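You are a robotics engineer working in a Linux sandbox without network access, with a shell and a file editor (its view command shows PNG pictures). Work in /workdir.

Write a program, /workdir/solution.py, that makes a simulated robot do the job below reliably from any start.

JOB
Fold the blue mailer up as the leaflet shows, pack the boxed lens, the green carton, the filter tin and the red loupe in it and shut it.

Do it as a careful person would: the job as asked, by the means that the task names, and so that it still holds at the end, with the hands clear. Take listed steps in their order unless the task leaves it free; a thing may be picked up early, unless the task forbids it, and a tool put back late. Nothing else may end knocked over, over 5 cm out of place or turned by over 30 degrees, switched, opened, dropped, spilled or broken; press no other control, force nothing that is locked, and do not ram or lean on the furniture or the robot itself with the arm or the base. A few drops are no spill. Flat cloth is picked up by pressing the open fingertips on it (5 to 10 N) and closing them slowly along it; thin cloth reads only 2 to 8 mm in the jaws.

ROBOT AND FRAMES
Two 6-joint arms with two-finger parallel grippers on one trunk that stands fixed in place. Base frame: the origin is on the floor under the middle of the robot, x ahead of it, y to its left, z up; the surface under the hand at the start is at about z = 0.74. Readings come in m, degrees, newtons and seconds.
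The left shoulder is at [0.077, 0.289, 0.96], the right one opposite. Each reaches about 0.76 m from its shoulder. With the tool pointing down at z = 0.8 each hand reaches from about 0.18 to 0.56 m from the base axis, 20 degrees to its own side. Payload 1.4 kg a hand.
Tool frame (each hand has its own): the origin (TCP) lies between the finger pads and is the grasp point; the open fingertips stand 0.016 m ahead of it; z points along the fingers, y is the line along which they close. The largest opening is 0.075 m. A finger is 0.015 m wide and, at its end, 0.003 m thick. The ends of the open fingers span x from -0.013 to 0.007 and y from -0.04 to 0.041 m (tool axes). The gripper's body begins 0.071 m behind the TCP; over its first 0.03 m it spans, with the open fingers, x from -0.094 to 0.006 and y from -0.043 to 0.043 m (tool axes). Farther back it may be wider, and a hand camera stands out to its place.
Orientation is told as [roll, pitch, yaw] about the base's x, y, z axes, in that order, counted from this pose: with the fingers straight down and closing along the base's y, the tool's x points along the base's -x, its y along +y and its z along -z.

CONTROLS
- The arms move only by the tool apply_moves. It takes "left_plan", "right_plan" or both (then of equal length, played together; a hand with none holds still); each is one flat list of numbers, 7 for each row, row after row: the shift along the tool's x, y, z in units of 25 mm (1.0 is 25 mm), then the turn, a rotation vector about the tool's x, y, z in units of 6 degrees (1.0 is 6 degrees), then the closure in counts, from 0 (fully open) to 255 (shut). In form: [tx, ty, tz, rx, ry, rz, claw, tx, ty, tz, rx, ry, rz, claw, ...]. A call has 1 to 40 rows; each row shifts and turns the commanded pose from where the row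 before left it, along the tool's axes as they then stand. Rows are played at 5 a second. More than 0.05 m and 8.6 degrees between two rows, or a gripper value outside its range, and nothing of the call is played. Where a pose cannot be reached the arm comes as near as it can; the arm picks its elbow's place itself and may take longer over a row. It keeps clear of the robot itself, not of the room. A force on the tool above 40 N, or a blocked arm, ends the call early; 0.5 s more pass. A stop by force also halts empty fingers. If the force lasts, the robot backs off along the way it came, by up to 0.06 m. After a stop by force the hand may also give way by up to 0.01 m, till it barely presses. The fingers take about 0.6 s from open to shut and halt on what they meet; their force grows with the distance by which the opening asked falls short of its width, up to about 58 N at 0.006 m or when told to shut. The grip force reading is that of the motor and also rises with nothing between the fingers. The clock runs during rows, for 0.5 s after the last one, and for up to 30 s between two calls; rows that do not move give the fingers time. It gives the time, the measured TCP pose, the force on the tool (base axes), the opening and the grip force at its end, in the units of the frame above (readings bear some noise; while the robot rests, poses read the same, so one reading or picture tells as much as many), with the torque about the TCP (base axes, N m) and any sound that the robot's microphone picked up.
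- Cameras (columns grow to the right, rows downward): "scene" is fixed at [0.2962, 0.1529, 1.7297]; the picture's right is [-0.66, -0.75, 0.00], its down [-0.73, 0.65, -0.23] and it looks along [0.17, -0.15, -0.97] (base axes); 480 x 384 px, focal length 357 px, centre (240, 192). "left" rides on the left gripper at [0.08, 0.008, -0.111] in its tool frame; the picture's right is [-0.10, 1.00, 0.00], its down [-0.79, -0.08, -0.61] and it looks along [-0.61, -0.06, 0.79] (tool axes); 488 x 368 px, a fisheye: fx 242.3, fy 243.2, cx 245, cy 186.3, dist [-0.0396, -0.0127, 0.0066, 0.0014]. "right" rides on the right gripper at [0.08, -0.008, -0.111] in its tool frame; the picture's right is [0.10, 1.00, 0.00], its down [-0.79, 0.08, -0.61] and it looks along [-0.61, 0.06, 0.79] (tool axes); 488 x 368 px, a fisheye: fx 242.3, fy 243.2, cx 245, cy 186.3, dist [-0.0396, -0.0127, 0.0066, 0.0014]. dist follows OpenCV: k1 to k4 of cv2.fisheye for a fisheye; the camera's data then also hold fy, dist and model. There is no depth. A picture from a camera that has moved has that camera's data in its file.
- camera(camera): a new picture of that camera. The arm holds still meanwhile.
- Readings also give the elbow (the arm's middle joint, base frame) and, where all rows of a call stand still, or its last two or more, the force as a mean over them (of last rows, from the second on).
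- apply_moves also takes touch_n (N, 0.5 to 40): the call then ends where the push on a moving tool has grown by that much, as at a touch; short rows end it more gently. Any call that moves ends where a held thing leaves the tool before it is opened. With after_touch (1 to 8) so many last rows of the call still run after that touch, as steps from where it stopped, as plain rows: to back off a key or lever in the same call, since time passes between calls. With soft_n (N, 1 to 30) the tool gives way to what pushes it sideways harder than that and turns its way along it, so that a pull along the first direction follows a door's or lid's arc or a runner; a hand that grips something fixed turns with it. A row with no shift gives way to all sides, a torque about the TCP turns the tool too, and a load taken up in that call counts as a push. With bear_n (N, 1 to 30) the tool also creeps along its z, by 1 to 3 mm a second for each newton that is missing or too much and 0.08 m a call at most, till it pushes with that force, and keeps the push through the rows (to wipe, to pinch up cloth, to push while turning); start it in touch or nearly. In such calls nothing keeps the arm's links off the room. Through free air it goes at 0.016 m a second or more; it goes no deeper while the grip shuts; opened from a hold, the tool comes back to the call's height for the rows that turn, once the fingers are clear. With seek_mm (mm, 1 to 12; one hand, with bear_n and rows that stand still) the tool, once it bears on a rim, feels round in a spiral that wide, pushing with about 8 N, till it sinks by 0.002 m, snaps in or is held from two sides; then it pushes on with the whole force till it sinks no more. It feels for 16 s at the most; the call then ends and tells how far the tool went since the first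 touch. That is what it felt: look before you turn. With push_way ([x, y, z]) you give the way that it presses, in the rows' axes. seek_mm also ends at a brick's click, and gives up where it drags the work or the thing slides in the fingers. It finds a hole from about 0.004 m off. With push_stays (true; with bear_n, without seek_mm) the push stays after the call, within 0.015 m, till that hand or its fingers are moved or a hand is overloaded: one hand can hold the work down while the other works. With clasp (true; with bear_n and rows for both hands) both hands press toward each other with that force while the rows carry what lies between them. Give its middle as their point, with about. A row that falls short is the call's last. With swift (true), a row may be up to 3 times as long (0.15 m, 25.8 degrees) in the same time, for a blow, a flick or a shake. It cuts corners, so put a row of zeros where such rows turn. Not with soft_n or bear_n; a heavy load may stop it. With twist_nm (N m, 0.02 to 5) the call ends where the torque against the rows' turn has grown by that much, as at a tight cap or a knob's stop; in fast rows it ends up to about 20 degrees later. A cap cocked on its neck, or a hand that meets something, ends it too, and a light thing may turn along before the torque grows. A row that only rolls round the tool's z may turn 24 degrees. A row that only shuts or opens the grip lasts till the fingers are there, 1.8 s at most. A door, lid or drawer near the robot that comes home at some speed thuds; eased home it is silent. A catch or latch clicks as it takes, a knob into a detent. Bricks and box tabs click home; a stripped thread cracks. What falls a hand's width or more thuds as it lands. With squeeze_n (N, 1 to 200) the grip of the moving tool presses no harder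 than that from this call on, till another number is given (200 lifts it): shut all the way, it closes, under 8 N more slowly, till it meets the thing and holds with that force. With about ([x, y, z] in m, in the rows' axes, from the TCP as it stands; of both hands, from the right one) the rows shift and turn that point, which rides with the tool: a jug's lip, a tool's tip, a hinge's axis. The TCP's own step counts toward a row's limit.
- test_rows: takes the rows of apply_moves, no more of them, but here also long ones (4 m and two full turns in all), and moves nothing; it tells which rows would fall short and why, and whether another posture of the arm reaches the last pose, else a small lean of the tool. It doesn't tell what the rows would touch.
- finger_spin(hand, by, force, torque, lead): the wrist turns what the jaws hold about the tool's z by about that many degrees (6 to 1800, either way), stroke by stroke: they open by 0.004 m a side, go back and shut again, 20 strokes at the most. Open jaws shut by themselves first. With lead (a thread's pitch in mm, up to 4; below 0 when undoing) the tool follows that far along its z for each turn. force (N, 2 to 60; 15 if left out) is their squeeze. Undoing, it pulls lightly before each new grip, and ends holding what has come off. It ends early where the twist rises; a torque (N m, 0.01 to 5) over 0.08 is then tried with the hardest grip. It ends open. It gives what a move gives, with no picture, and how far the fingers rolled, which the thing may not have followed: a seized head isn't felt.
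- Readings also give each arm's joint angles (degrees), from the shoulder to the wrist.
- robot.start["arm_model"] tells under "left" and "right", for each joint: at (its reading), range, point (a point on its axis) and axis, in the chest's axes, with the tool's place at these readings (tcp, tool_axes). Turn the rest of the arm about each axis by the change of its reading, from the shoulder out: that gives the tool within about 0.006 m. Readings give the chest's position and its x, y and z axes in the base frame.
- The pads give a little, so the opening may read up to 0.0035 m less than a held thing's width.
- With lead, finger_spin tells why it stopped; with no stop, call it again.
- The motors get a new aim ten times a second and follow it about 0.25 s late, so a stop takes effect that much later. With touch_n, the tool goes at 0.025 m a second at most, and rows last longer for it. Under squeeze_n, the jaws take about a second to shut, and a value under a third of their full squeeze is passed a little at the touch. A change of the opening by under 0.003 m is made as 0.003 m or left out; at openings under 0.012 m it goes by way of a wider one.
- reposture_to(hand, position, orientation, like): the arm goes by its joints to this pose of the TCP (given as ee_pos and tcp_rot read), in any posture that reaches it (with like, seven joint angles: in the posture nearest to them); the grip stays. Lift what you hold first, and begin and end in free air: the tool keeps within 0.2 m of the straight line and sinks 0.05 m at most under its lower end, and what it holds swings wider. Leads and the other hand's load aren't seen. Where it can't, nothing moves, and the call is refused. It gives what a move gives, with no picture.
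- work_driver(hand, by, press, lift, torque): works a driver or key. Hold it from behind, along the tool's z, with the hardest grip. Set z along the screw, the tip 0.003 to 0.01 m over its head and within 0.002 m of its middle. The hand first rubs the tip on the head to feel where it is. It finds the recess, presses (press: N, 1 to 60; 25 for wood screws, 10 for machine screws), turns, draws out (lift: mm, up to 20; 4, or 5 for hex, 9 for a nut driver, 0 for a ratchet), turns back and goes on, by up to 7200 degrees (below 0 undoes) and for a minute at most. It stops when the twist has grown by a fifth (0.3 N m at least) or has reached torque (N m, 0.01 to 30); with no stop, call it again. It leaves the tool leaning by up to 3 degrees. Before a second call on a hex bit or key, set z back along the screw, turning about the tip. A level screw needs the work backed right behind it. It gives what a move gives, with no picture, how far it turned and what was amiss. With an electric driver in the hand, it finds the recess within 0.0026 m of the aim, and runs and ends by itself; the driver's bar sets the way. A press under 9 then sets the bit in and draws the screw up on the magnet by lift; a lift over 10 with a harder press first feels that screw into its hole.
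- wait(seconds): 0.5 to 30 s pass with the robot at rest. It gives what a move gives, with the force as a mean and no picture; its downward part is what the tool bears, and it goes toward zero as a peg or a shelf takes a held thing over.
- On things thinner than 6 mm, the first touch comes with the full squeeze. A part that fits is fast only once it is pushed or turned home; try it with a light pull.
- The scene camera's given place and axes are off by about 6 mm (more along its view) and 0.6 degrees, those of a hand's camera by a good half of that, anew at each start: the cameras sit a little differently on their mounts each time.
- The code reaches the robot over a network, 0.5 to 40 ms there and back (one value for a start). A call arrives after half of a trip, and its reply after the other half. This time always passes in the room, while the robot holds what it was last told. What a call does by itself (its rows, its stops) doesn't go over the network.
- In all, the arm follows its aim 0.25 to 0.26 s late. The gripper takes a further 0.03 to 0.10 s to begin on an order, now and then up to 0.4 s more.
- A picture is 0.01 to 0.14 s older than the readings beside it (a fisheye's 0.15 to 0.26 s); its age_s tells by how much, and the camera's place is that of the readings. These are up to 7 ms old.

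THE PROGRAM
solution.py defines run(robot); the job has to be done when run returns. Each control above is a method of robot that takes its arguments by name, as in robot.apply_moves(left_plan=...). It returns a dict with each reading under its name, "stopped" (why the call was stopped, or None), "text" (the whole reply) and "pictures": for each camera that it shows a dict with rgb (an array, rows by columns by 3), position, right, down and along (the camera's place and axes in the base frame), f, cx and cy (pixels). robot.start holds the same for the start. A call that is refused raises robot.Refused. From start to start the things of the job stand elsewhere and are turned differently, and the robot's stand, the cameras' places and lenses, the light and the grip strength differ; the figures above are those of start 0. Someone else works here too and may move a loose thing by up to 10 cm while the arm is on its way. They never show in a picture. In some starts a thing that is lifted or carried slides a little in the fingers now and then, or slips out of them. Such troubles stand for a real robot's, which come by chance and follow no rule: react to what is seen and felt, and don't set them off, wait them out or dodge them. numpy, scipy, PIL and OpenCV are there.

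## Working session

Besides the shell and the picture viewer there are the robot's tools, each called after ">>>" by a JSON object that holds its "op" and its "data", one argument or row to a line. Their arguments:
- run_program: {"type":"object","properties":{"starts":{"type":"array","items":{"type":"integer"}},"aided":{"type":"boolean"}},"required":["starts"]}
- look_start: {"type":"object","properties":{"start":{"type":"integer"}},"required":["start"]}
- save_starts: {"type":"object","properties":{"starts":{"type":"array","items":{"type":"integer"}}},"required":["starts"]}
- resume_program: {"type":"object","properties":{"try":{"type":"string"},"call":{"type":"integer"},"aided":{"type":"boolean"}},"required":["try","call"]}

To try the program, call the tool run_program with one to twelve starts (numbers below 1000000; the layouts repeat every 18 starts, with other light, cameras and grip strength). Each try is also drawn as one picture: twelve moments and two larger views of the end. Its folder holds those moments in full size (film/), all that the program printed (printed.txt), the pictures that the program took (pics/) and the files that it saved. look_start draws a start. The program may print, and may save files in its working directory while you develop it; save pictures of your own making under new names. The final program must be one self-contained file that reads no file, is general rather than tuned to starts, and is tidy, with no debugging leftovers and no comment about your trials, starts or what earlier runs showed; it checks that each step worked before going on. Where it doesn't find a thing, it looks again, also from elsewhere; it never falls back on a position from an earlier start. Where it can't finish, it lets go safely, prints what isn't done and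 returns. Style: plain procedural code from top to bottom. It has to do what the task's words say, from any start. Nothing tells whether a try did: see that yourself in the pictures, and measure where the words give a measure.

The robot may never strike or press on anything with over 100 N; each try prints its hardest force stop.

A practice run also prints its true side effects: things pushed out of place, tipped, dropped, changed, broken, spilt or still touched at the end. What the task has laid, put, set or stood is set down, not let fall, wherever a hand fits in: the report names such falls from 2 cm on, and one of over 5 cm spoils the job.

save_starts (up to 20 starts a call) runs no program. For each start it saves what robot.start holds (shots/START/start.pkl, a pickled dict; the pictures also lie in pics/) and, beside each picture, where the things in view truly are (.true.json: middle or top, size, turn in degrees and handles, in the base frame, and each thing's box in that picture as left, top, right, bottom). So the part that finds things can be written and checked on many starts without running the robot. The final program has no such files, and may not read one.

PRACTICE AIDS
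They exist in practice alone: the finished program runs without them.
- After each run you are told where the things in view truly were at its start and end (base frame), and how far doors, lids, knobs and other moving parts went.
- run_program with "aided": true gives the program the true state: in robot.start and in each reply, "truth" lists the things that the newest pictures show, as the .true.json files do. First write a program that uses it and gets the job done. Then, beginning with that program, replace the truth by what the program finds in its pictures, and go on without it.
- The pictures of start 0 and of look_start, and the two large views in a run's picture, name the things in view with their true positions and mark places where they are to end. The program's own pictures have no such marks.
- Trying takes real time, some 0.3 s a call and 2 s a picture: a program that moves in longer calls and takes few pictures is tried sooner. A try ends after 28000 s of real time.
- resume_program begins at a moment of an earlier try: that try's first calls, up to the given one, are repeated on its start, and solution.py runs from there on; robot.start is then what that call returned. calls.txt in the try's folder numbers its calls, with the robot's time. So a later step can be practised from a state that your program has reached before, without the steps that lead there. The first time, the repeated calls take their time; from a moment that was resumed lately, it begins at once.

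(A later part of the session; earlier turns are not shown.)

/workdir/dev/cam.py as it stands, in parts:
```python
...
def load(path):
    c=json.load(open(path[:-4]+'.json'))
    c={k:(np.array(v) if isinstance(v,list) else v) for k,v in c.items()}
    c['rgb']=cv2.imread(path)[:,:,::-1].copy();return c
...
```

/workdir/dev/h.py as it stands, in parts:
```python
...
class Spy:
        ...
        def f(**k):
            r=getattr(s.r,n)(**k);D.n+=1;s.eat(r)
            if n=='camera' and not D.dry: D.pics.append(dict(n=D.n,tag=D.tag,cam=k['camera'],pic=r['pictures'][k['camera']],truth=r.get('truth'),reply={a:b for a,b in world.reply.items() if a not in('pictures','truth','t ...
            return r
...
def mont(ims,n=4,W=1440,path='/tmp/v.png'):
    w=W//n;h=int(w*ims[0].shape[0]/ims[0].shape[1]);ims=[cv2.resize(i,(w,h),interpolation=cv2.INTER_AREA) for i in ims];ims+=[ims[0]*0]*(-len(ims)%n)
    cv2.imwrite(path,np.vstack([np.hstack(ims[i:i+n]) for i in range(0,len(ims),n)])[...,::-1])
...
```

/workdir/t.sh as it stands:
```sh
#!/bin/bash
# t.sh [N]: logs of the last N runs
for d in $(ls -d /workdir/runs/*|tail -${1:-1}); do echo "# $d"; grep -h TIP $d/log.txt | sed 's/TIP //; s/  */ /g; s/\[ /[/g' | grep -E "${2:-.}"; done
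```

>>> {"op": "run_program", "data": {
  "starts": [4],
  "aided": true
}}

```text
start 4: the program ran to its end; ended at 88 s after 37 calls; force stops 0; side effects: none; picture: runs/081_start4/film.png
truly, at the start (base frame, m): blue mailer middle [0.368, 0.029, 0.741], turned -2.0 degrees; boxed lens middle [0.557, 0.261, 0.753], turned -4.0 degrees; blue mailer inside top [0.368, 0.033, 0.743], turned -2.0 degrees; green carton middle [0.381, 0.359, 0.751], turned -169.0 degrees; filter tin middle [0.271, -0.317, 0.75], turned -48.0 degrees; red loupe middle [0.526, -0.381, 0.754], turned -46.0 degrees; blue mailer lid middle [0.374, 0.204, 0.741], turned to -0.0 degrees (shut 90.0, open 0.0); blue mailer back wall middle [0.371, 0.117, 0.741], turned to -0.0 degrees (shut 90.0, open 0.0); blue mailer left lid wing middle [0.271, 0.209, 0.741], turned to 0.0 degrees (shut 90.0, open 0.0); blue mailer front wall middle [0.364, -0.058, 0.741], turned to 0.0 degrees (shut 90.0, open 0.0); blue mailer left back ear middle [0.255, 0.12, 0.741], turned to 0.0 degrees (shut 90.0, open 0.0); blue mailer tuck flap middle [0.377, 0.286, 0.741], turned to -0.0 degrees (shut 90.0, open 0.0); blue mailer right lid wing middle [0.478, 0.201, 0.741], turned to 0.0 degrees (shut 90.0, open 0.0); blue mailer right back ear middle [0.487, 0.111, 0.741], turned to 0.0 degrees (shut 90.0, open 0.0); blue mailer right front ear middle [0.48, -0.062, 0.741], turned to -0.0 degrees (shut 90.0, open 0.0); blue mailer left front ear middle [0.248, -0.053, 0.741], turned to -0.0 degrees (shut 90.0, open 0.0)
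truly, at the end (base frame, m): blue mailer middle [0.367, 0.029, 0.742], turned -2.0 degrees; boxed lens middle [0.557, 0.261, 0.753], turned -4.0 degrees; blue mailer inside top [0.367, 0.033, 0.743], turned -2.0 degrees; green carton middle [0.381, 0.359, 0.751], turned -169.0 degrees; filter tin middle [0.271, -0.317, 0.75], turned -48.0 degrees; red loupe middle [0.526, -0.381, 0.754], turned -46.0 degrees; blue mailer tuck flap middle [0.377, 0.286, 0.741], turned to 0.0 degrees (shut 90.0, open 0.0); blue mailer left lid wing middle [0.271, 0.209, 0.742], turned to 0.0 degrees (shut 90.0, open 0.0); blue mailer lid middle [0.374, 0.204, 0.742], turned to -0.0 degrees (shut 90.0, open 0.0); blue mailer right lid wing middle [0.477, 0.201, 0.742], turned to 0.0 degrees (shut 90.0, open 0.0); blue mailer left back ear middle [0.254, 0.121, 0.742], turned to 0.0 degrees (shut 90.0, open 0.0); blue mailer back wall middle [0.37, 0.118, 0.742], turned to -0.0 degrees (shut 90.0, open 0.0); blue mailer front wall middle [0.363, -0.058, 0.742], turned to 0.0 degrees (shut 90.0, open 0.0); blue mailer right back ear middle [0.486, 0.111, 0.742], turned to 0.0 degrees (shut 90.0, open 0.0); blue mailer left front ear middle [0.247, -0.052, 0.742], turned to 0.0 degrees (shut 90.0, open 0.0); blue mailer left outer wall middle [0.244, 0.034, 0.742], turned to 0.0 degrees (shut 90.0, open 0.0)
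truly, parts that move: blue mailer lid turns from 90 (shut) to 0 (open) degrees: -0 at the start, -0 to -0 on the way, -0 at the end; blue mailer back wall turns from 90 (shut) to 0 (open) degrees: -0 at the start, -0 to -0 on the way, -0 at the end; blue mailer left lid wing turns from 90 (shut) to 0 (open) degrees: 0 at the start, 0 to 0 on the way, 0 at the end; blue mailer front wall turns from 90 (shut) to 0 (open) degrees: 0 at the start, 0 to 0 on the way, 0 at the end; blue mailer left back ear turns from 90 (shut) to 0 (open) degrees: 0 at the start, 0 to 0 on the way, 0 at the end; blue mailer tuck flap turns from 90 (shut) to 0 (open) degrees: -0 at the start, -0 to -0 on the way, 0 at the end; blue mailer right lid wing turns from 90 (shut) to 0 (open) degrees: 0 at the start, 0 to 0 on the way, 0 at the end; blue mailer right back ear turns from 90 (shut) to 0 (open) degrees: 0 at the start, 0 to 0 on the way, 0 at the end
```

```bash
cd /workdir; ./t.sh
```

```text
# /workdir/runs/081_start4
left (0, 10, 0):-0.1,-0.1,F8 (0, 10, 45):-0.9,-0.2,F6 (90, 42, 0):-1.9,-0.0,F8 (0, 42, 0):-1.7,0.9,F9
right (0, 10, 0):-0.9,1.2,F6 (0, 10, 45):-3.1,0.3,F7 (90, 42, 0):-0.8,1.2,F8 (0, 42, 0):0.5,1.2,F8
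```

```bash
cd /workdir; cat > /tmp/t.py <<'EOF'
exec(open('/workdir/dev/h.py').read())
rows={n:[] for n in ITEMS}
for n in range(18):
    S=pickle.load(open(f'/workdir/shots/{n}/start.pkl','rb'));im=np.pad(S['pictures']['scene']['rgb'],((20,20),(20,20),(0,0)))
    for t in json.load(open(f'/workdir/shots/{n}/pics/000_scene.true.json'))['things']:
        if t['name'] in ITEMS:
            b=t['box'];x,y=int((b[0]+b[2])/2)+20,int((b[1]+b[3])/2)+20;rows[t['name']].append(cv2.resize(im[y-20:y+20,x-20:x+20],(120,120),interpolation=cv2.INTER_CUBIC))
mont(sum([r[:12]+[r[0]*0]*(12-len(r[:12])) for r in rows.values()],[]),12)
EOF
python3 /tmp/t.py
```

```text
Traceback (most recent call last):
  File "/tmp/t.py", line 7, in <module>
    b=t['box'];x,y=int((b[0]+b[2])/2)+20,int((b[1]+b[3])/2)+20;rows[t['name']].append(cv2.resize(im[y-20:y+20,x-20:x+20],(120,120),interpolation=cv2.INTER_CUBIC))
      ~^^^^^^^
KeyError: 'box'
```

View /tmp/v.png

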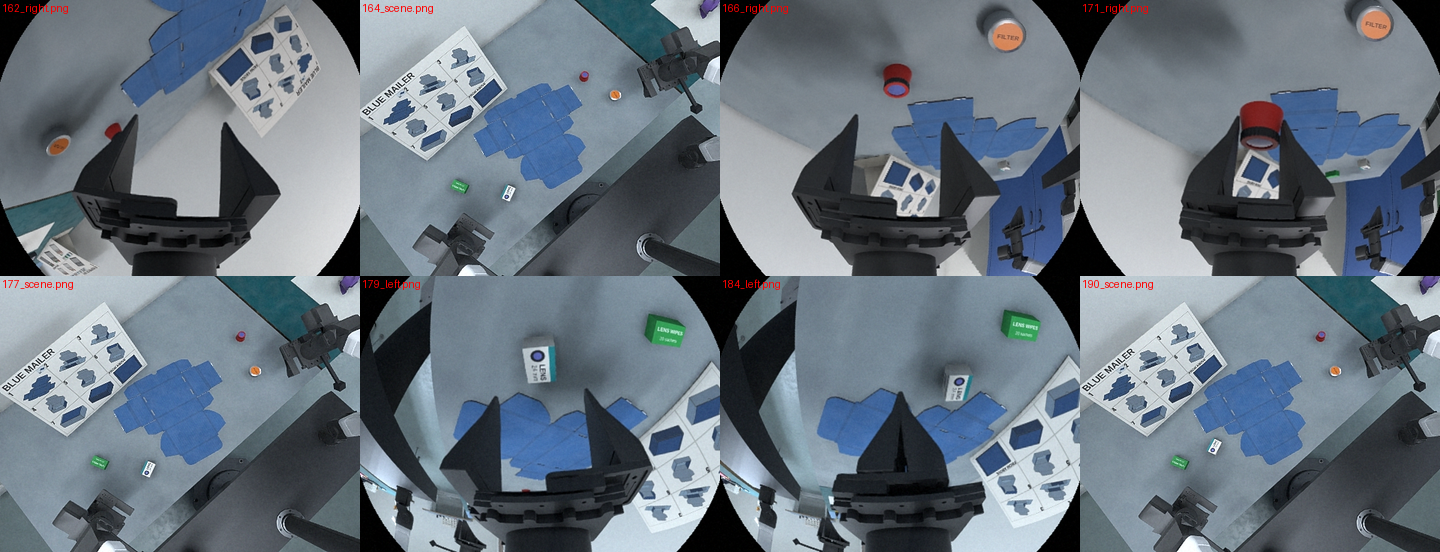

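```bash
cd /workdir && wc -l src/*.py dev/h.py && cat solution.py && ls runs | tail -5 && python3 -c "
import json
print(json.dumps(json.load(open('shots/0/pics/'+[f for f in __import__('os').listdir('shots/0/pics') if f.endswith('scene.true.json')][0])),indent=0)[:1500])"
```

```text
  183 src/a_arm.py
   83 src/b_blank.py
  225 src/c_move.py
  203 src/d_see.py
   93 src/e_start.py
   91 src/e_tpush.py
  264 src/f_fold.py
  112 src/g_pack.py
  180 dev/h.py
 1434 total
exec(open('/workdir/dev/h.py').read())
def run(robot):
  with session(robot,cal='B4') as (L,R):
    rest(L);rest(R)
    for h in (L,R):
        out=[]
        for u,v,tool in [(0,390,(0,10,0)),(0,390,(0,10,45)),(0,390,(90,42,0)),(0,390,(0,42,0))]:
            f=own_frame(h);m=lambda z,F=0:mark(h,(u,v,z),tool,force=(0,0,-F),frame=f)
            travel(h,m(35))
            glide(h,m(15));a=fingertip(h,0,f)[2]-15
            glide(h,m(2),m(2,4));out.append(f'{tool}:{a:.1f},{fingertip(h,0,f)[2]-3:.1f},F{world.reply[h.name+"_force"][2]:.0f}')
            glide(h,m(35))
        log('TIP',h.name,*out);rest(h)
if __name__=='__main__': run(Fake(4))
078_start1
078_start10
079_start0
080_start0
081_start4
{
"time_s": 0.0,
"things": [
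{
"name": "blue mailer",
"centre": [
0.554,
-0.024,
0.741
],
"size": [
0.186,
0.118,
0.003
],
"yaw": 78.0,
"tilt": 0,
"foot_top_z": [
0.74,
0.743
],
"box": [
187,
135,
263,
197
]
},
{
"name": "boxed lens",
"centre": [
0.384,
0.222,
0.753
],
"size": [
0.052,
0.036,
0.027
],
"yaw": -65.0,
"tilt": 0,
"foot_top_z": [
0.74,
0.767
],
"box": [
187,
257,
207,
280
]
},
{
"name": "blue mailer inside",
"top": [
0.55,
-0.023,
0.743
],
"size": [
0.142,
0.091
],
"yaw": 78.0
},
{
"name": "green carton",
"centre": [
0.519,
0.338,
0.751
],
"size": [
0.056,
0.034,
0.022
],
"yaw": 26.0,
"tilt": 0,
"foot_top_z": [
0.74,
0.762
],
"box": [
120,
250,
146,
270
]
},
{
"name": "filter tin",
"centre": [
0.403,
-0.342,
0.75
],
"size": [
0.045,
0.045,
0.02
],
"yaw": 164.0,
"tilt": 0,
"foot_top_z": [
0.74,
0.76
],
"box": [
331,
125,
348,
141
]
},
{
"name": "red loupe",
"centre": [
0.544,
-0.312,
0.754
],
"size": [
0.038,
0.038,
0.028
],
"yaw": -17.0,
"tilt": 0,
"foot_top_z": [
0.74,
0.768
],
"box": [
292,
99,
305,
114
]
},
{
"name": "blue mailer right lid wing",
"centre": [
0.402,
0.113,
0.741
],
"handles": [
[
0.394,
0.135,
0.741
]
],
"moves": "turns",
"axis": [
0.98,
-0.2,
0.0
],
"pivot": [
0.401,
0.091,
0.741
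],
"now": 0.0,
"shut_open": [
90.0,
0.0
]
},
{
"name": "blue mailer tuck flap",
"centre": [
0.302,
0.028,
0.741
],
"handles": [
[
0.285,
0.031,
0.741
]
],
"moves": "turns",
"axis": [
0.2,
0.98,
0.0
],
"pivot": [
0.327,
0.023,
0.741
],
"now": -0.0,
"shut_open": [
90.0,
```

```bash
cd /workdir && cat src/a_arm.py src/b_blank.py
```

```text
import heapq
import itertools
import re
from functools import lru_cache
from types import SimpleNamespace

import cv2
import numpy as np
from scipy.ndimage import map_coordinates
from scipy.optimize import least_squares
from scipy.spatial import cKDTree
from scipy.spatial.distance import cdist
from scipy.spatial.transform import Rotation

TABLE = 0.74
X, Y, Z = np.eye(3)
DOWN = np.diag([-1.0, 1.0, -1.0])
SHOULDERS = np.array([[0.07, side * 0.295, z, 0.08] for side in (1, -1) for z in (0.9, 0.96)])
JOINTS = [0, 1, 3, 4, 5, 6]
world = SimpleNamespace()


class Trouble(Exception):
    """A step did not go as planned."""


# ---------------------------------------------------------------- geometry

def rot(axis, degrees):
    x, y, z = axis
    c, s = np.cos(np.radians(degrees)), np.sin(np.radians(degrees))
    k = 1 - c
    return np.array([[c + x * x * k, x * y * k - z * s, x * z * k + y * s],
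                     [y * x * k + z * s, c + y * y * k, y * z * k - x * s],
                     [z * x * k - y * s, z * y * k + x * s, c + z * z * k]])


def rotvec(R):
    return Rotation.from_matrix(R).as_rotvec()


def from_rotvec(v):
    return Rotation.from_rotvec(v).as_matrix()


def polar(radius, degrees):
    return radius * np.cos(np.radians(degrees)), radius * np.sin(np.radians(degrees))


def wrap(degrees, period=360):
    return (degrees + period / 2) % period - period / 2


def between(a, b, share):
    """The pose that lies this share of the way from pose a to pose b."""
    return a[0] + (b[0] - a[0]) * share, a[1] @ from_rotvec(rotvec(a[1].T @ b[1]) * share)


def steps(a, b, length, degrees):
    """How many steps of this length and turn lead from pose a to pose b."""
    turn = np.degrees(np.linalg.norm(rotvec(a[1].T @ b[1])))
    return int(np.ceil(max(np.linalg.norm(b[0] - a[0]) / length, turn / degrees, 1)))


# ---------------------------------------------------------------- arm model

def read_arm(start, name):
    model, chest = start["arm_model"][name], np.array(start["chest position"])
    axes = np.array(model["axis"])[JOINTS]
    return SimpleNamespace(
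        at=np.array(model["at"])[JOINTS], range=np.array(model["range"])[JOINTS],
        points=np.array(model["point"])[JOINTS] + chest, axes=axes / np.linalg.norm(axes, axis=1)[:, None],
        tcp=np.array(model["tcp"]) + chest, R=Rotation.from_matrix(np.array(model["tool_axes"]).T).as_matrix())


def chain(arm, q):
    """TCP position and axes, Jacobian and joint places at these joint angles."""
    R, t, points, axes = np.eye(3), np.zeros(3), [], []
    for point, axis, angle in zip(arm.points, arm.axes, q - arm.at):
        points.append(R @ point + t)
        axes.append(R @ axis)
        r = rot(axis, angle)
        t, R = t + R @ (point - r @ point), R @ r
    p, points, axes = R @ arm.tcp + t, np.array(points), np.array(axes)
    return p, R @ arm.R, np.vstack([np.cross(axes, p - points).T, axes.T]), points


def solve(arm, p, R, q=None):
    """Joint angles for a TCP pose, and by how much they miss it."""
    if q is None:
        wrist, elbow = p - 0.19 * R[:, 2] - arm.points[0], arm.points[3] - arm.points[0]
        swing = np.degrees(np.arctan2(wrist[1], wrist[0]) - np.arctan2(elbow[1], elbow[0]))
        q = np.array([arm.at[0] + swing * arm.axes[0][2], 45, 90, 40, 90, 0])
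        x = chain(arm, q)[1].T @ R[:, 0]
        q[5] = np.clip(np.degrees(np.arctan2(x[1], x[0])) * np.sign(arm.axes[5] @ arm.R[:, 2]), -117, 117)
    for _ in range(40):
        p0, R0, J, _ = chain(arm, q)
        error = np.r_[p - p0, 0.2 * rotvec(R @ R0.T)]
        if np.linalg.norm(error) < 2e-5:
            break
        J[3:] *= 0.2
        change = np.degrees(np.linalg.solve(J.T @ J + 1e-5 * np.eye(6), J.T @ error))
        q = np.clip(q + change * min(1, 25 / np.abs(change).max()), *arm.range.T)
    return q, np.linalg.norm(error)


def joint_margin(arm, q):
    return np.minimum(q - arm.range[:, 0], arm.range[:, 1] - q).min()


def weight_torques(arm, q):
    p, R, J, joints = chain(arm, q)
    centres = (joints[1:3].mean(0), joints[2:4].mean(0), joints[4], p - R @ [0.04, 0, 0.11])
    torques = np.zeros(6)
    for centre, mass, n in zip(centres, (1.0, 0.9, 0.4, 0.75), (2, 3, 4, 6)):
        lever = centre - joints[:n]
        torques[:n] -= 9.81 * mass * (lever[:, 1] * J[3, :n] - lever[:, 0] * J[4, :n])
    return torques


# Spread of the terms of bent_arm: joint offsets, axis turns, link shifts, sag, camera mount, tool mount.
BEND_SPREAD = np.repeat([2, 0.5, 0.25, 3, 1, 0.1, 0.15, 0.5, 0.4, 3, 0.3, 1], [6, 3, 15, 3, 15, 1, 2, 3, 3, 3, 3, 3])


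def bent_arm(arm, terms):
    """The arm as it truly is, given its deviations from the nominal model (degrees and mm)."""
    turns = from_rotvec(np.cumsum(np.radians(terms[6:24].reshape(6, 3)), 0))
    links = np.diff(np.vstack([arm.points, arm.tcp]), axis=0)
    shifts = np.vstack([terms[24:42].reshape(6, 3), arm.R @ terms[57:60]]) / 1000
    places = np.cumsum(np.vstack([arm.points[0], np.einsum("nij,nj->ni", turns, links)]) + shifts, 0)
    return SimpleNamespace(
        at=arm.at - terms[:6], range=arm.range, points=places[:6], axes=np.einsum("nij,nj->ni", turns, arm.axes),
        tcp=places[6], R=turns[5] @ arm.R @ from_rotvec(np.radians(terms[54:57])),
        sag=terms[42:48] + [0, 0.06, 0.06, 0.7, 0.7, 0.7],
        mount_turn=from_rotvec(np.radians(terms[48:51])), mount_shift=terms[51:54] / 1000)


def true_pose(hand, q):
    return chain(hand.true, q + hand.true.sag * weight_torques(hand.arm, q))[:2]


def true_solve(hand, p, R, q=None):
    q, miss = solve(hand.true, p, R, q)
    return q - hand.true.sag * weight_torques(hand.arm, q), miss


def beads(a, b, radius, count):
    return [[*point, radius] for point in np.linspace(a, b, count)]


@lru_cache
def hand_balls(gap):
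    """Balls (x, y, z, radius) that cover the gripper, in the tool frame."""
    balls = []
    for side in (-1, 1):
        y = side * (gap * 500 + np.array([2, 4, 6, 5, 9, 7, 12, 9]))
        balls += [[3, y[0], 10, 4], [-1, y[1], 0, 7], [-5, y[2], -15, 10], [-20, y[3], -17, 8]]
        balls += beads([-6, y[4], -33], [-40, y[5], -35], 11, 3) + beads([-7, y[6], -52], [-68, y[7], -54], 13, 4)
    for y in (-31, 0, 31):
        balls += beads([-7, y, -78], [-81, y, -78], 15, 4)
    balls += beads([-44, 0, -110], [-44, 0, -165], 33, 3) + beads([0, 0, -135], [62, 0, -122], 11, 4)
    return np.array(balls + [[88, 0, -119, 22]]) / 1000


def arm_balls(hand, q, gap):
    """Balls that cover gripper, wrist and forearm, in the base frame."""
    p, R, _, joints = chain(hand.true, q)
    balls = hand_balls(gap)
    wrist = p + R @ [-0.044, 0, -0.166]
    arm = beads(joints[2], joints[3], 0.042, 7) + beads(joints[3], wrist, 0.042, 3)
    arm += beads(joints[4], joints[4] + 0.9 * (joints[4] - wrist), 0.042, 2)
    return np.vstack([np.c_[balls[:, :3] @ R.T + p, balls[:, 3]], arm])


def ball_gap(a, b):
    return (cdist(a[:, :3], b[:, :3]) - a[:, None, 3] - b[None, :, 3]).min()


def trunk_gap(balls):
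    outside = np.maximum(np.maximum([-0.2, -0.42, 0.5] - balls[:, :3], balls[:, :3] - [0.155, 0.42, 0.87]), 0)
    return min((np.linalg.norm(outside, axis=1) - balls[:, 3]).min(), ball_gap(balls, SHOULDERS))


# ---------------------------------------------------------------- the mailer

def arc(x, y, radius, first, last, count):
    return [np.add((x, y), polar(radius, angle)) for angle in np.linspace(first, last, count)]


def rim_points(corners, step):
    """Points (m) round a flat outline (mm), about this many mm apart."""
    corners = np.c_[np.array(corners), np.zeros(len(corners))]
    return np.vstack([np.linspace(a, b, int(np.linalg.norm(b - a) / step) + 1, endpoint=False)
                      for a, b in zip(corners, np.roll(corners, -1, 0))]) / 1000


def make_panels():
    """Each panel of the flat blank: its parent, a point and the axis of its crease, its outline (mm).

    The origin is the middle of the base, y points to the lid and x to the right.
    """
    panels = {
        "base": (None, (0, 0), X, [(-93, -59), (93, -59), (93, 59), (-93, 59)]),
        "front": ("base", (0, -59), -X, [(-90, -117), *arc(0, -117, 10.5, 180, 0, 7), (90, -117), (90, -59), (-90, -59)]),
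        "back": ("base", (0, 59), X, [(-90, 59), (90, 59), (90, 117), (-90, 117)]),
        "lid": ("back", (0, 117), X, [(-83, 117), (83, 117), (83, 232), (-83, 232)]),
        "tuck": ("lid", (0, 232), X, [(-78, 232), (78, 232), *arc(58, 263, 20, 0, 90, 5), *arc(-58, 263, 20, 90, 180, 5)]),
    }
    for sign, side in ((1, "R"), (-1, "L")):
        for name, parent, x, outline in (
                ("fear", "front", 90, [(90, -116), (121, -113), (145, -99), (145, -62), (90, -61)]),
                ("bear", "back", 90, [(90, 61), (145, 62), (145, 99), (121, 113), (90, 116)]),
                ("outer", "base", 93, [(93, -59.5), (151.5, -59.5), (151.5, 59.5), (93, 59.5)]),
                ("top", "outer" + side, 151.5, [(151.5, -57), (158, -57), (158, 57), (151.5, 57)]),
                ("inner", "top" + side, 158, [(158, -56), (215, -54), (215, 54), (158, 56)]),
                ("wing", "lid", 82, [(82, 120), (95, 123), (110, 134), (122, 150), (131, 167), (131, 209), (82, 225)])):
            panels[name + side] = (parent, (sign * x, 0), -sign * Y, [(sign * a, b) for a, b in outline][::sign])
    return {name: SimpleNamespace(parent=parent, pivot=np.array([*pivot, 0]) / 1000, axis=axis, rim=rim_points(outline, 5))
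            for name, (parent, pivot, axis, outline) in panels.items()}


PANELS = make_panels()


def panel_poses(box):
    """Axes and origin of each panel in the base frame, for a mailer at this place and with these fold angles."""
    poses = {}
    for name, panel in PANELS.items():
        if panel.parent is None:
            poses[name] = rot(Z, box["yaw"]), np.array([box["x"], box["y"], TABLE + 0.0015])
        else:
            (R, t), fold = poses[panel.parent], rot(panel.axis, box.get(name, 0))
            poses[name] = R @ fold, t + R @ (panel.pivot - fold @ panel.pivot)
    return poses


def card_points(box):
    """Points all over the card."""
    points = []
    for name, (R, t) in panel_poses(box).items():
        rim = PANELS[name].rim
        points += [(rim * share + rim.mean(0) * (1 - share)) @ R.T + t for share in (1, 0.75, 0.5, 0.25)]
    return np.vstack(points)




# ---------------------------------------------------------------- the things to pack

def make_item(size, place, pitch):
    """Size (mm), place in the mailer (mm to the left and to the back) and the pitch of the hand that gets it there."""
    round_ = size[0] == size[1]
    corners = arc(0, 0, 0.5, 0, 345, 24) if round_ else [(0.5, 0.5), (-0.5, 0.5), (-0.5, -0.5), (0.5, -0.5)]
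    return SimpleNamespace(size=size, round=round_, outline=np.multiply(corners, size[:2]) / 1000, place=place, pitch=pitch)


ITEMS = {"red loupe": make_item((38, 38, 28), (-33, 35), 43), "boxed lens": make_item((52, 36, 27), (28, 33), 43),
         "filter tin": make_item((45, 45, 20), (35, -18), 27), "green carton": make_item((56, 34, 22), (-29, -16), 27)}


def item_points(name):
    """Points on the rim and the top of a thing."""
    item, (x, y, yaw) = ITEMS[name], world.items[name]
    rim = np.vstack(np.linspace(item.outline, np.roll(item.outline, 1, 0), 2 if item.round else 8))
    layers = [np.c_[rim * share, np.full(len(rim), item.size[2] * height / 1000)] for share, height in ((1, 0.4), (1, 1), (0.4, 1))]
    return np.vstack(layers) @ rot(Z, yaw).T + [x, y, TABLE]
```

```bash
cd /workdir && cat src/c_move.py
```

```text
# ---------------------------------------------------------------- moving

FRICTION_BAND = np.array([0.25, 0.75, 0.55, 0.45, 0.45, 0.35])   # degrees that a joint trails its command
PLAY = np.array([0, 0, 0, 0.6, 0.6, 0.6])                        # degrees per N m that the readings miss
GIVE = np.degrees(1 / np.array([75, 75, 75, 11, 11, 10])) + PLAY  # degrees per N m in all
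MOST_LEAD = 0.108                                                # a command farther ahead counts as blocked
TIP = np.array([0.004, 0, 0.0135])                               # the shut fingertips in the tool frame
PALM = np.array([0.006, 0, -0.071])                               # the palm's edge on the camera's side
SWEEP = np.array([7, 7, 6, 4, 3, 2])                             # mm that the hand moves for a degree of each joint
OPEN = 75


def read_pose(hand):
    turn = Rotation.from_euler("xyz", world.reply[hand.name + "_tcp_rot"], degrees=True)
    return np.array(world.reply[hand.name + "_ee_pos"]), turn.as_matrix() @ DOWN


def read_joints(hand):
    return solve(hand.arm, *read_pose(hand), np.array(world.reply[hand.name + "_joint angles"])[JOINTS])[0]


def read_gap(hand):
    return world.reply[hand.name + "_gripper_width"] * 1000


def wrench(force, lever):
    return np.r_[force, np.cross(lever, force)]


def measured_pose(hand):
    q = read_joints(hand)
    _, R, J, _ = chain(hand.arm, q)
    return true_pose(hand, q + PLAY * (J.T @ wrench(world.reply[hand.name + "_force"], R @ TIP)))


def take_over(hand):
    """Go on from where the readings say that the hand is."""
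    hand.sent, hand.q = read_pose(hand), read_joints(hand)
    hand.aim, hand.force, hand.trail = true_pose(hand, hand.q), np.zeros(6), np.zeros(6)


def make_hand(name, side):
    arm = read_arm(world.robot.start, name)
    hand = SimpleNamespace(name=name, side=side, arm=arm, true=bent_arm(arm, np.zeros(60)), load=None)
    hand.gap = read_gap(hand) / 1000
    take_over(hand)
    return hand


def other(hand):
    return world.hands[-hand.side]


def lead(hand, q, force):
    """How far the joint commands have to lie ahead for the hand to press with this force and torque."""
    J = chain(hand.arm, q)[2]
    ahead = GIVE * (J.T @ force)
    return ahead * MOST_LEAD / max(np.linalg.norm(J[:3] @ np.radians(ahead)), MOST_LEAD)


def send(hand, path, **options):
    """Play a path of true TCP poses, each with an opening and the force that the tips are to press with."""
    rows, sources = [], []
    for index, (p, R, gap, force) in enumerate(path):
        q, miss = true_solve(hand, p, R, hand.q)
        if miss > 0.004:
            break
        hand.trail = np.clip(hand.trail + (q - hand.q) / 0.15, -1, 1)
        hand.q, hand.aim, hand.gap, hand.force = q, (p, R), gap, force
        q = q + lead(hand, q, force) + FRICTION_BAND * hand.trail
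        first, last = hand.sent, chain(hand.arm, np.clip(q, *(hand.arm.range + [0.5, -0.5]).T))[:2]
        count = steps(first, last, 0.045, 8)
        for k in range(1, count + 1):
            (p0, R0), hand.sent = hand.sent, between(first, last, k / count)
            rows.append([*(R0.T @ (hand.sent[0] - p0) / 0.025), *(np.degrees(rotvec(R0.T @ hand.sent[1])) / 6),
                         np.clip(255 * (1 - gap * 1000 / OPEN), 0, 255)])
            sources.append(index)
    for k in range(0, len(rows), 40):
        plan = [float(value) for row in rows[k:k + 40] for value in row]
        world.reply = world.robot.apply_moves(**{hand.name + "_plan": plan}, **options)
        why = world.reply["stopped"]
        if why:                            # a stop makes both arms slack
            partner = other(hand)
            pressing = (*partner.aim, partner.gap, partner.force)
            take_over(hand)
            take_over(partner)
            row = re.search(r"row (\d+).*held thing left", why)
            if row and not hand.load:      # card that gives way between the fingers reads as a thing that left them
                if pressing[3].any():
                    glide(partner, pressing)
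                return send(hand, path[sources[min(k + int(row[1]) - 1, len(rows) - 1)]:], **options)
            raise Trouble(f"the {hand.name} arm was stopped: {why}")
        if "out of reach" in world.reply["text"]:
            take_over(hand)
            raise Trouble(f"a pose is out of the {hand.name} arm's reach")
    if miss > 0.004:
        raise Trouble(f"a pose is out of the {hand.name} arm's reach")


def glide(hand, *marks, step=6, **options):
    """Move in straight lines through the marks, by this many mm a row."""
    path, last = [], (*hand.aim, hand.gap, hand.force)
    for mark in marks:
        count = max(steps(last, mark, step / 1000, 5), int(np.linalg.norm(mark[3] - last[3]) / 3) + 1)
        for share in np.arange(1, count + 1) / count:
            path.append((*between(last, mark, share), *(a + (b - a) * share for a, b in zip(last[2:], mark[2:]))))
        last = mark
    send(hand, path, **options)


def obstacles(hand, but=None):
    """What the hand has to keep clear of: the other arm, and points on the card and the things."""
    partner = other(hand)
    points = [item_points(name) for name in world.items if name not in (but, hand.load)]
    points.append(card_points(world.box) if world.box else np.zeros((1, 3)))
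    return arm_balls(partner, partner.q, partner.gap), cKDTree(np.vstack(points))


def clearance(hand, q, gap, around, floor=TABLE + 0.03):
    """The least distance of the arm from the other arm, the trunk, the table, the leaflet, the card and the things."""
    balls = arm_balls(hand, q, gap)
    return min(ball_gap(balls, around[0]) - 0.01, trunk_gap(balls), (balls[:, 2] - balls[:, 3]).min() - floor,
               (np.maximum(world.far + 0.03 + 0.25 * (balls[:, 2] - TABLE) - balls[:, 0], np.abs(balls[:, 1]) - 0.35) - balls[:, 3]).min(),
               (around[1].query(balls[:, :3])[0] - balls[:, 3]).min())


def ease(hand, marks, around):
    """How well the arm can take these poses: its least room (mm) or twice its least joint margin (degrees)."""
    q, rooms = None, []
    for p, R, gap, _ in marks:
        q, miss = true_solve(hand, p, R, q)
        if miss > 0.001:
            return -100
        rooms += [clearance(hand, q, gap, around, 0) * 1000, 2 * joint_margin(hand.arm, q)]
    return min(rooms)


def joint_line(a, b):
    return np.linspace(a, b, int(np.abs((b - a) / [3, 3, 3, 5, 5, 7]).max()) + 2)[1:]


def find_way(hand, goal, gap):
    """The shortest clear way to these joint angles that leads over some postures scattered round the direct one."""
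    around, chance, count = obstacles(hand), np.random.default_rng(0), 400
    ends = [(q, clearance(hand, q, gap, around) - 0.003) for q in (hand.q, goal)]

    def clear(q):
        wanted = min(0.025, *(room + np.abs(q - end).max() / 1500 for end, room in ends))
        return clearance(hand, q, gap, around) > wanted

    if all(map(clear, joint_line(hand.q, goal))):
        return joint_line(hand.q, goal)
    scatter = chance.normal(size=(count, 6)) * np.linspace(10, 130, count)[:, None] / SWEEP
    nodes = np.clip(hand.q + chance.random((count, 1)) * (goal - hand.q) + scatter, *(hand.arm.range + [5, -5]).T)
    nodes = np.array([hand.q, *filter(clear, nodes), goal])
    costs = cdist(nodes * SWEEP, nodes * SWEEP) + 20
    costs[-1, -1] = 0
    queue, ways = [(0, 0, 0, None)], {}
    for _ in range(4000):
        if not queue:
            break
        _, cost, node, before = heapq.heappop(queue)
        leg = [] if before is None or node in ways else list(joint_line(nodes[before], nodes[node]))
        if node not in ways and all(map(clear, leg[::3] + leg[1::3] + leg[2::3])):
            ways[node] = ways.get(before, []) + leg
            if node == len(nodes) - 1:
                return ways[node]
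            for after in set(range(len(nodes))) - set(ways):
                heapq.heappush(queue, (cost + costs[node, after] + 1.5 * costs[after, -1], cost + costs[node, after], after, node))
    raise Trouble(f"no clear way for the {hand.name} arm")


def travel(hand, mark):
    """Move to the mark by the joints, by a detour if the direct way is not clear."""
    goal, miss = true_solve(hand, *mark[:2])
    if miss > 0.002:
        raise Trouble(f"a pose is out of the {hand.name} arm's reach")
    way = find_way(hand, goal, OPEN / 1000 if hand.load else max(hand.gap, mark[2]))
    send(hand, [(*true_pose(hand, q), *mark[2:]) for q in way[:-1]] + [mark])


def tool_axes(yaw, pitch, roll):
    return rot(Z, yaw) @ rot(Y, roll) @ rot(X, pitch) @ np.array([[0, -1, 0], [-1, 0, 0], [0, 0, -1]])


def own_frame(hand, x=0.0, y=0.0, heading=0.0):
    """A hand's frame on the table: u to its own side, v away from the robot, z up."""
    return np.array([x, y, TABLE]), rot(Z, heading) @ np.c_[hand.side * Y, X, Z]


def box_frame(hand):
    """The hand's frame in the middle of the mailer's base, along its edges."""
    return own_frame(hand, world.box["x"], world.box["y"], wrap(world.box["yaw"], 90))


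def mark(hand, place, tool, gap=0, finger=0, force=(0, 0, 0), frame=None, at=TIP):
    """Fingertip place (mm), tool angles (yaw, pitch, roll), opening (mm) and force (N) in the hand's frame.

    At no yaw the fingers' fins point along v and they close along u. Pitch leans the hand toward the robot,
    roll to its own side. The place is that of the outer fingertip (finger 1), the inner one (-1) or their middle.
    """
    origin, axes = frame or box_frame(hand)
    R = tool_axes(*tool)
    p = np.array(place) / 1000 - R @ (TIP - Y * finger * gap / 2000)
    R = axes @ R @ np.diag([1, -hand.side, 1])
    return origin + axes @ p, R, gap / 1000, wrench(axes @ force, R @ at)


def fingertip(hand, finger=0, frame=None):
    """Where the fingertip is, in mm in the hand's frame."""
    origin, axes = frame or box_frame(hand)
    p, R = measured_pose(hand)
    return axes.T @ (p + R @ (TIP + Y * hand.side * finger * read_gap(hand) / 2000) - origin) * 1000


def shifted(hand, shift=(0, 0, 0), gap=None):
    """The hand's present aim, shifted by these mm in its frame and with no force."""
    gap = hand.gap if gap is None else gap / 1000
    return hand.aim[0] + box_frame(hand)[1] @ shift / 1000, hand.aim[1], gap, np.zeros(6)


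def rest(hand):
    travel(hand, (*hand.rest, hand.gap, np.zeros(6)))
```

```bash
cd /workdir && cat src/d_see.py
```

```text
# ---------------------------------------------------------------- seeing

def look(name):
    """A new picture, with its camera's true place."""
    picture = world.robot.camera(camera=name)["pictures"][name]
    R = Rotation.from_matrix(np.c_[picture["right"], picture["down"], picture["along"]]).as_matrix()
    view = SimpleNamespace(
        R=R, t=np.array(picture["position"]), dist=picture.get("dist") if name != "scene" else None,
        focal=np.array([picture["f"], picture.get("fy", picture["f"])]), centre=np.array([picture["cx"], picture["cy"]]),
        rgb=cv2.GaussianBlur(np.float32(picture["rgb"]), (0, 0), 0.6))
    hand = next((hand for hand in world.hands.values() if hand.name == name), None)
    if hand:
        p, R = read_pose(hand)
        view.q, view.mount = read_joints(hand), (R.T @ view.R, R.T @ (view.t - p))
        view.R, view.t = hand_camera(hand, view)
    else:
        view.R, view.t = nudged(view, world.scene_error)
    balls = [blocking_balls(arm, read_joints(arm), read_gap(arm) / 1000) for arm in world.hands.values()]
    view.free = free_pixels(view, np.vstack(balls))
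    view.blue = (view.rgb[..., 2] - view.rgb[..., 0]) / (view.rgb.sum(2) + 30)
    return view


def hand_camera(hand, view):
    p, R = true_pose(hand, view.q)
    return R @ hand.true.mount_turn @ view.mount[0], p + R @ (view.mount[1] + hand.true.mount_shift)


def nudged(view, error):
    """The camera's axes and place after a small turn (degrees) and shift (mm)."""
    return from_rotvec(np.radians(error[:3])) @ view.R, view.t + error[3:] / 1000


def blocking_balls(hand, q, gap):
    joints = chain(hand.true, q)[3]
    return np.vstack([arm_balls(hand, q, gap), beads(joints[1], joints[2], 0.055, 6)]) + [0, 0, 0, 0.004]


def free_pixels(view, balls):
    """1 where the picture is not hidden by these balls, else 0."""
    free = np.zeros(view.rgb.shape[:2], np.float32)
    free[4:-4, 4:-4] = 1
    if view.dist is not None:
        free *= np.linalg.norm(np.dstack(np.indices(free.shape))[..., ::-1] - view.centre, axis=2) < 235
    depths = (balls[:, :3] - view.t) @ view.R[:, 2]
    for ball, depth in zip(balls, depths):
        if depth > 0.06:
            radius = view.focal[0] * ball[3] / (depth if view.dist is None else np.linalg.norm(ball[:3] - view.t))
            cv2.circle(free, np.int32(project(view, ball[:3])), int(radius + 1.5), 0, -1)
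    return free


def project(view, points, pose=None):
    R, t = pose or (view.R, view.t)
    local = (points - t) @ R
    if view.dist is None:
        return view.centre + view.focal * local[..., :2] / local[..., 2:]
    aside = np.linalg.norm(local[..., :2], axis=-1, keepdims=True) + 1e-9
    angle = np.minimum(np.arctan2(aside, local[..., 2:]), 1.6)
    return view.centre + view.focal * local[..., :2] / aside * angle * np.polyval([*view.dist[::-1], 1], angle ** 2)


def sample(image, pixels, outside=np.nan):
    """The image's values at these pixels."""
    if image.ndim == 3:
        return np.stack([sample(image[..., k], pixels, outside) for k in range(image.shape[2])], -1)
    return map_coordinates(image, [pixels[..., 1], pixels[..., 0]], order=1, cval=outside)


def descend(errors, x, spread, rounds, scale=np.inf):
    """Least squares with a prior round zero; errors beyond the scale count less. Gives the fit and its covariance."""
    for _ in range(rounds):
        r = errors(x)
        J = np.column_stack([(errors(x + step) - r) / step.sum() for step in np.diag(spread) / 100])
        weighted = J.T / (1 + (r / scale) ** 2)
        covariance = np.linalg.inv(weighted @ J + np.diag(spread ** -2.0))
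        x = x - covariance @ (weighted @ r + x / spread ** 2)
    return x, covariance


def paint(shape, loops):
    """A picture of the filled loops."""
    image = np.zeros(shape[:2], np.uint8)
    for loop in loops:
        cv2.fillPoly(image, [np.int32(loop * 16)], 255, cv2.LINE_AA, 4)
    return np.float32(image) / 255


def card_rims(box, eye):
    """For each panel, points round the face that is turned to the eye."""
    return [PANELS[name].rim @ R.T + t + 0.0015 * R[:, 2] * np.tanh(300 * (eye - t) @ R[:, 2])
            for name, (R, t) in panel_poses(box).items()]


def card_loops(view, box, pose=None):
    """The panels' outlines in the picture."""
    pose = pose or (view.R, view.t)
    return [project(view, rim, pose) for rim in card_rims(box, pose[1])]


def find_edges(view, pixels, normals, reach):
    """How far out along its normal the blue card ends at each pixel; nan where no such edge is seen."""
    offsets = np.arange(-reach - 2.5, reach + 2.6, 0.5)
    lines = pixels[:, None] + offsets[:, None] * normals[:, None]
    blue, colour = sample(view.blue, lines), sample(view.rgb, lines)
    light = colour.mean(2)
    fall = np.nan_to_num(blue[:, :-10] - blue[:, 10:]) * (light[:, 10:] > np.maximum(0.9 * light[:, :-10], 40))
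    first = (fall * np.exp(-(offsets[5:-5] / reach) ** 2 / 3)).argmax(1)
    across = np.take_along_axis(colour, (first[:, None] + np.arange(11))[..., None], 1)
    change = across[:, -1] - across[:, 0]
    outer = np.einsum("nsc,nc->ns", across - across[:, :1], change) / ((change ** 2).sum(1)[:, None] + 1e-6)
    found = offsets[first] + 0.5 * ((1 - np.clip(outer, 0, 1)).sum(1) - 0.5)
    return np.where(fall[np.arange(len(first)), first] > 0.06, found, np.nan)


def fit_outline(view, scene, spread, reaches):
    """Fit the card's outline to the picture. scene(x) gives the mailer and the camera's pose for the unknowns x.

    Gives x, its covariance, and the count and the share of the outline's points that then lie on an edge.
    """
    x = np.zeros(len(spread))
    for reach in reaches:
        loops = card_loops(view, *scene(x))
        pixels, card = np.vstack(loops), paint(view.rgb.shape, loops)
        normals = np.vstack([np.roll(loop, 1, 0) - np.roll(loop, -1, 0) for loop in loops]) @ [[0, 1], [-1, 0]]
        normals /= np.linalg.norm(normals, axis=1)[:, None] + 1e-9
        sides = [np.max([sample(card, pixels + way * far * normals, 1) for far in (2, 3.5, 5)], 0) > 0.3 for way in (1, -1)]
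        normals[sides[0]] *= -1
        outline = np.flatnonzero((sides[0] != sides[1]) & (sample(view.free, pixels, 0) > 0.9))
        found = find_edges(view, pixels[outline], normals[outline], reach)
        used, found = outline[np.isfinite(found)], found[np.isfinite(found)]
        noise = max(reach / 4, 0.6)

        def errors(x):
            return (((np.vstack(card_loops(view, *scene(x))) - pixels)[used] * normals[used]).sum(1) - found) / noise

        x, covariance = descend(errors, x, spread, 3, 1)
    hits = (np.abs(errors(x)) * noise < 1).sum()
    return x, covariance, hits, hits / max(len(outline), 1)


def table_grid(pitch):
    """Points all over the table's top, as rows along x and columns along y."""
    xs, ys = np.meshgrid(np.arange(0.05, 0.9, pitch), np.arange(-0.7, 0.65, pitch), indexing="ij")
    return np.dstack([xs, ys, np.full_like(xs, TABLE)])


def blue_votes(view):
    """For each pixel 1 if it is as blue as the card, -1 if it is not, and 0 if it is hidden."""
    pixels = project(view, table_grid(0.02)[12:30, 15:55])
    table = np.median(sample(view.blue, pixels[sample(view.free, pixels, 0) > 0.9]))
    return np.clip((view.blue - table) / 0.08 - 1, -1, 1) * view.free


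def search_mailer(view, box):
    """The place and turn at which a mailer that is folded like this one best covers the blue in the picture."""
    pitch, half = 0.005, 64
    grid = table_grid(pitch)
    votes, best = np.pad(sample(blue_votes(view), project(view, grid), 0), half), (-np.inf,)
    for yaw in range(-180, 180, 4):
        rims = card_rims(dict(box, x=0.4, y=0, yaw=yaw), view.t)
        shadows = [view.t + (rim - view.t) * (view.t[2] - TABLE) / (view.t[2] - rim[:, 2:]) for rim in rims]
        shape = paint((2 * half + 1,) * 2, [(shadow[:, 1::-1] - [0, 0.4]) / pitch + half for shadow in shadows])
        scores = cv2.matchTemplate(np.float32(votes), shape, cv2.TM_CCORR)
        best = max(best, (scores.max(), *grid.reshape(-1, 3)[scores.argmax(), :2], yaw))
    return dict(box, x=best[1], y=best[2], yaw=best[3])


def scan_mailer(view, box, spreads):
    """Try the unknowns one by one for the values at which the mailer best covers the blue."""
    votes, box, first = blue_votes(view), dict(box), box

    def score(name, change):
        trial = dict(box, **{name: first.get(name, 0) + change * spreads[name]})
        return (paint(votes.shape, card_loops(view, trial)) * votes).sum() - 6 * change ** 2

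    for name in [*spreads] * 2:
        box[name] = first.get(name, 0) + spreads[name] * max(np.linspace(-3, 3, 19), key=lambda change: score(name, change))
    return box


def fit_mailer(view, box, loose, shift=8):
    """The mailer as the picture shows it, and the share of its outline that fits.

    loose gives the spread of the fold angles that may have changed, shift that of the place in mm.
    """
    spreads = dict(x=shift / 1000, y=shift / 1000, yaw=shift / 2, **loose)
    box = scan_mailer(view, box, spreads)

    def scene(x):
        return dict(box, **{name: box[name] + change for name, change in zip(spreads, x)}), (view.R, view.t)

    x, _, hits, share = fit_outline(view, scene, np.array([*spreads.values()], float), (5, 3, 2, 2))
    return scene(x)[0], share if hits > 40 else 0


def find_leaflet(view):
    """How far away the leaflet's foot is, to judge by the nearest of its blue drawings."""
    grid = table_grid(0.005)
    card = cv2.dilate(paint(view.rgb.shape, card_loops(view, world.box)), np.ones((7, 7)))
    blue = sample(blue_votes(view) - card, project(view, grid), 0) > 0.3
    blue = cv2.erode(np.uint8(blue & (np.abs(grid[..., 1]) < 0.3) & (grid[..., 0] > 0.58)), np.ones((5, 7)))
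    return grid[blue > 0, 0].min() - 0.04 if blue.any() else 0.6
```

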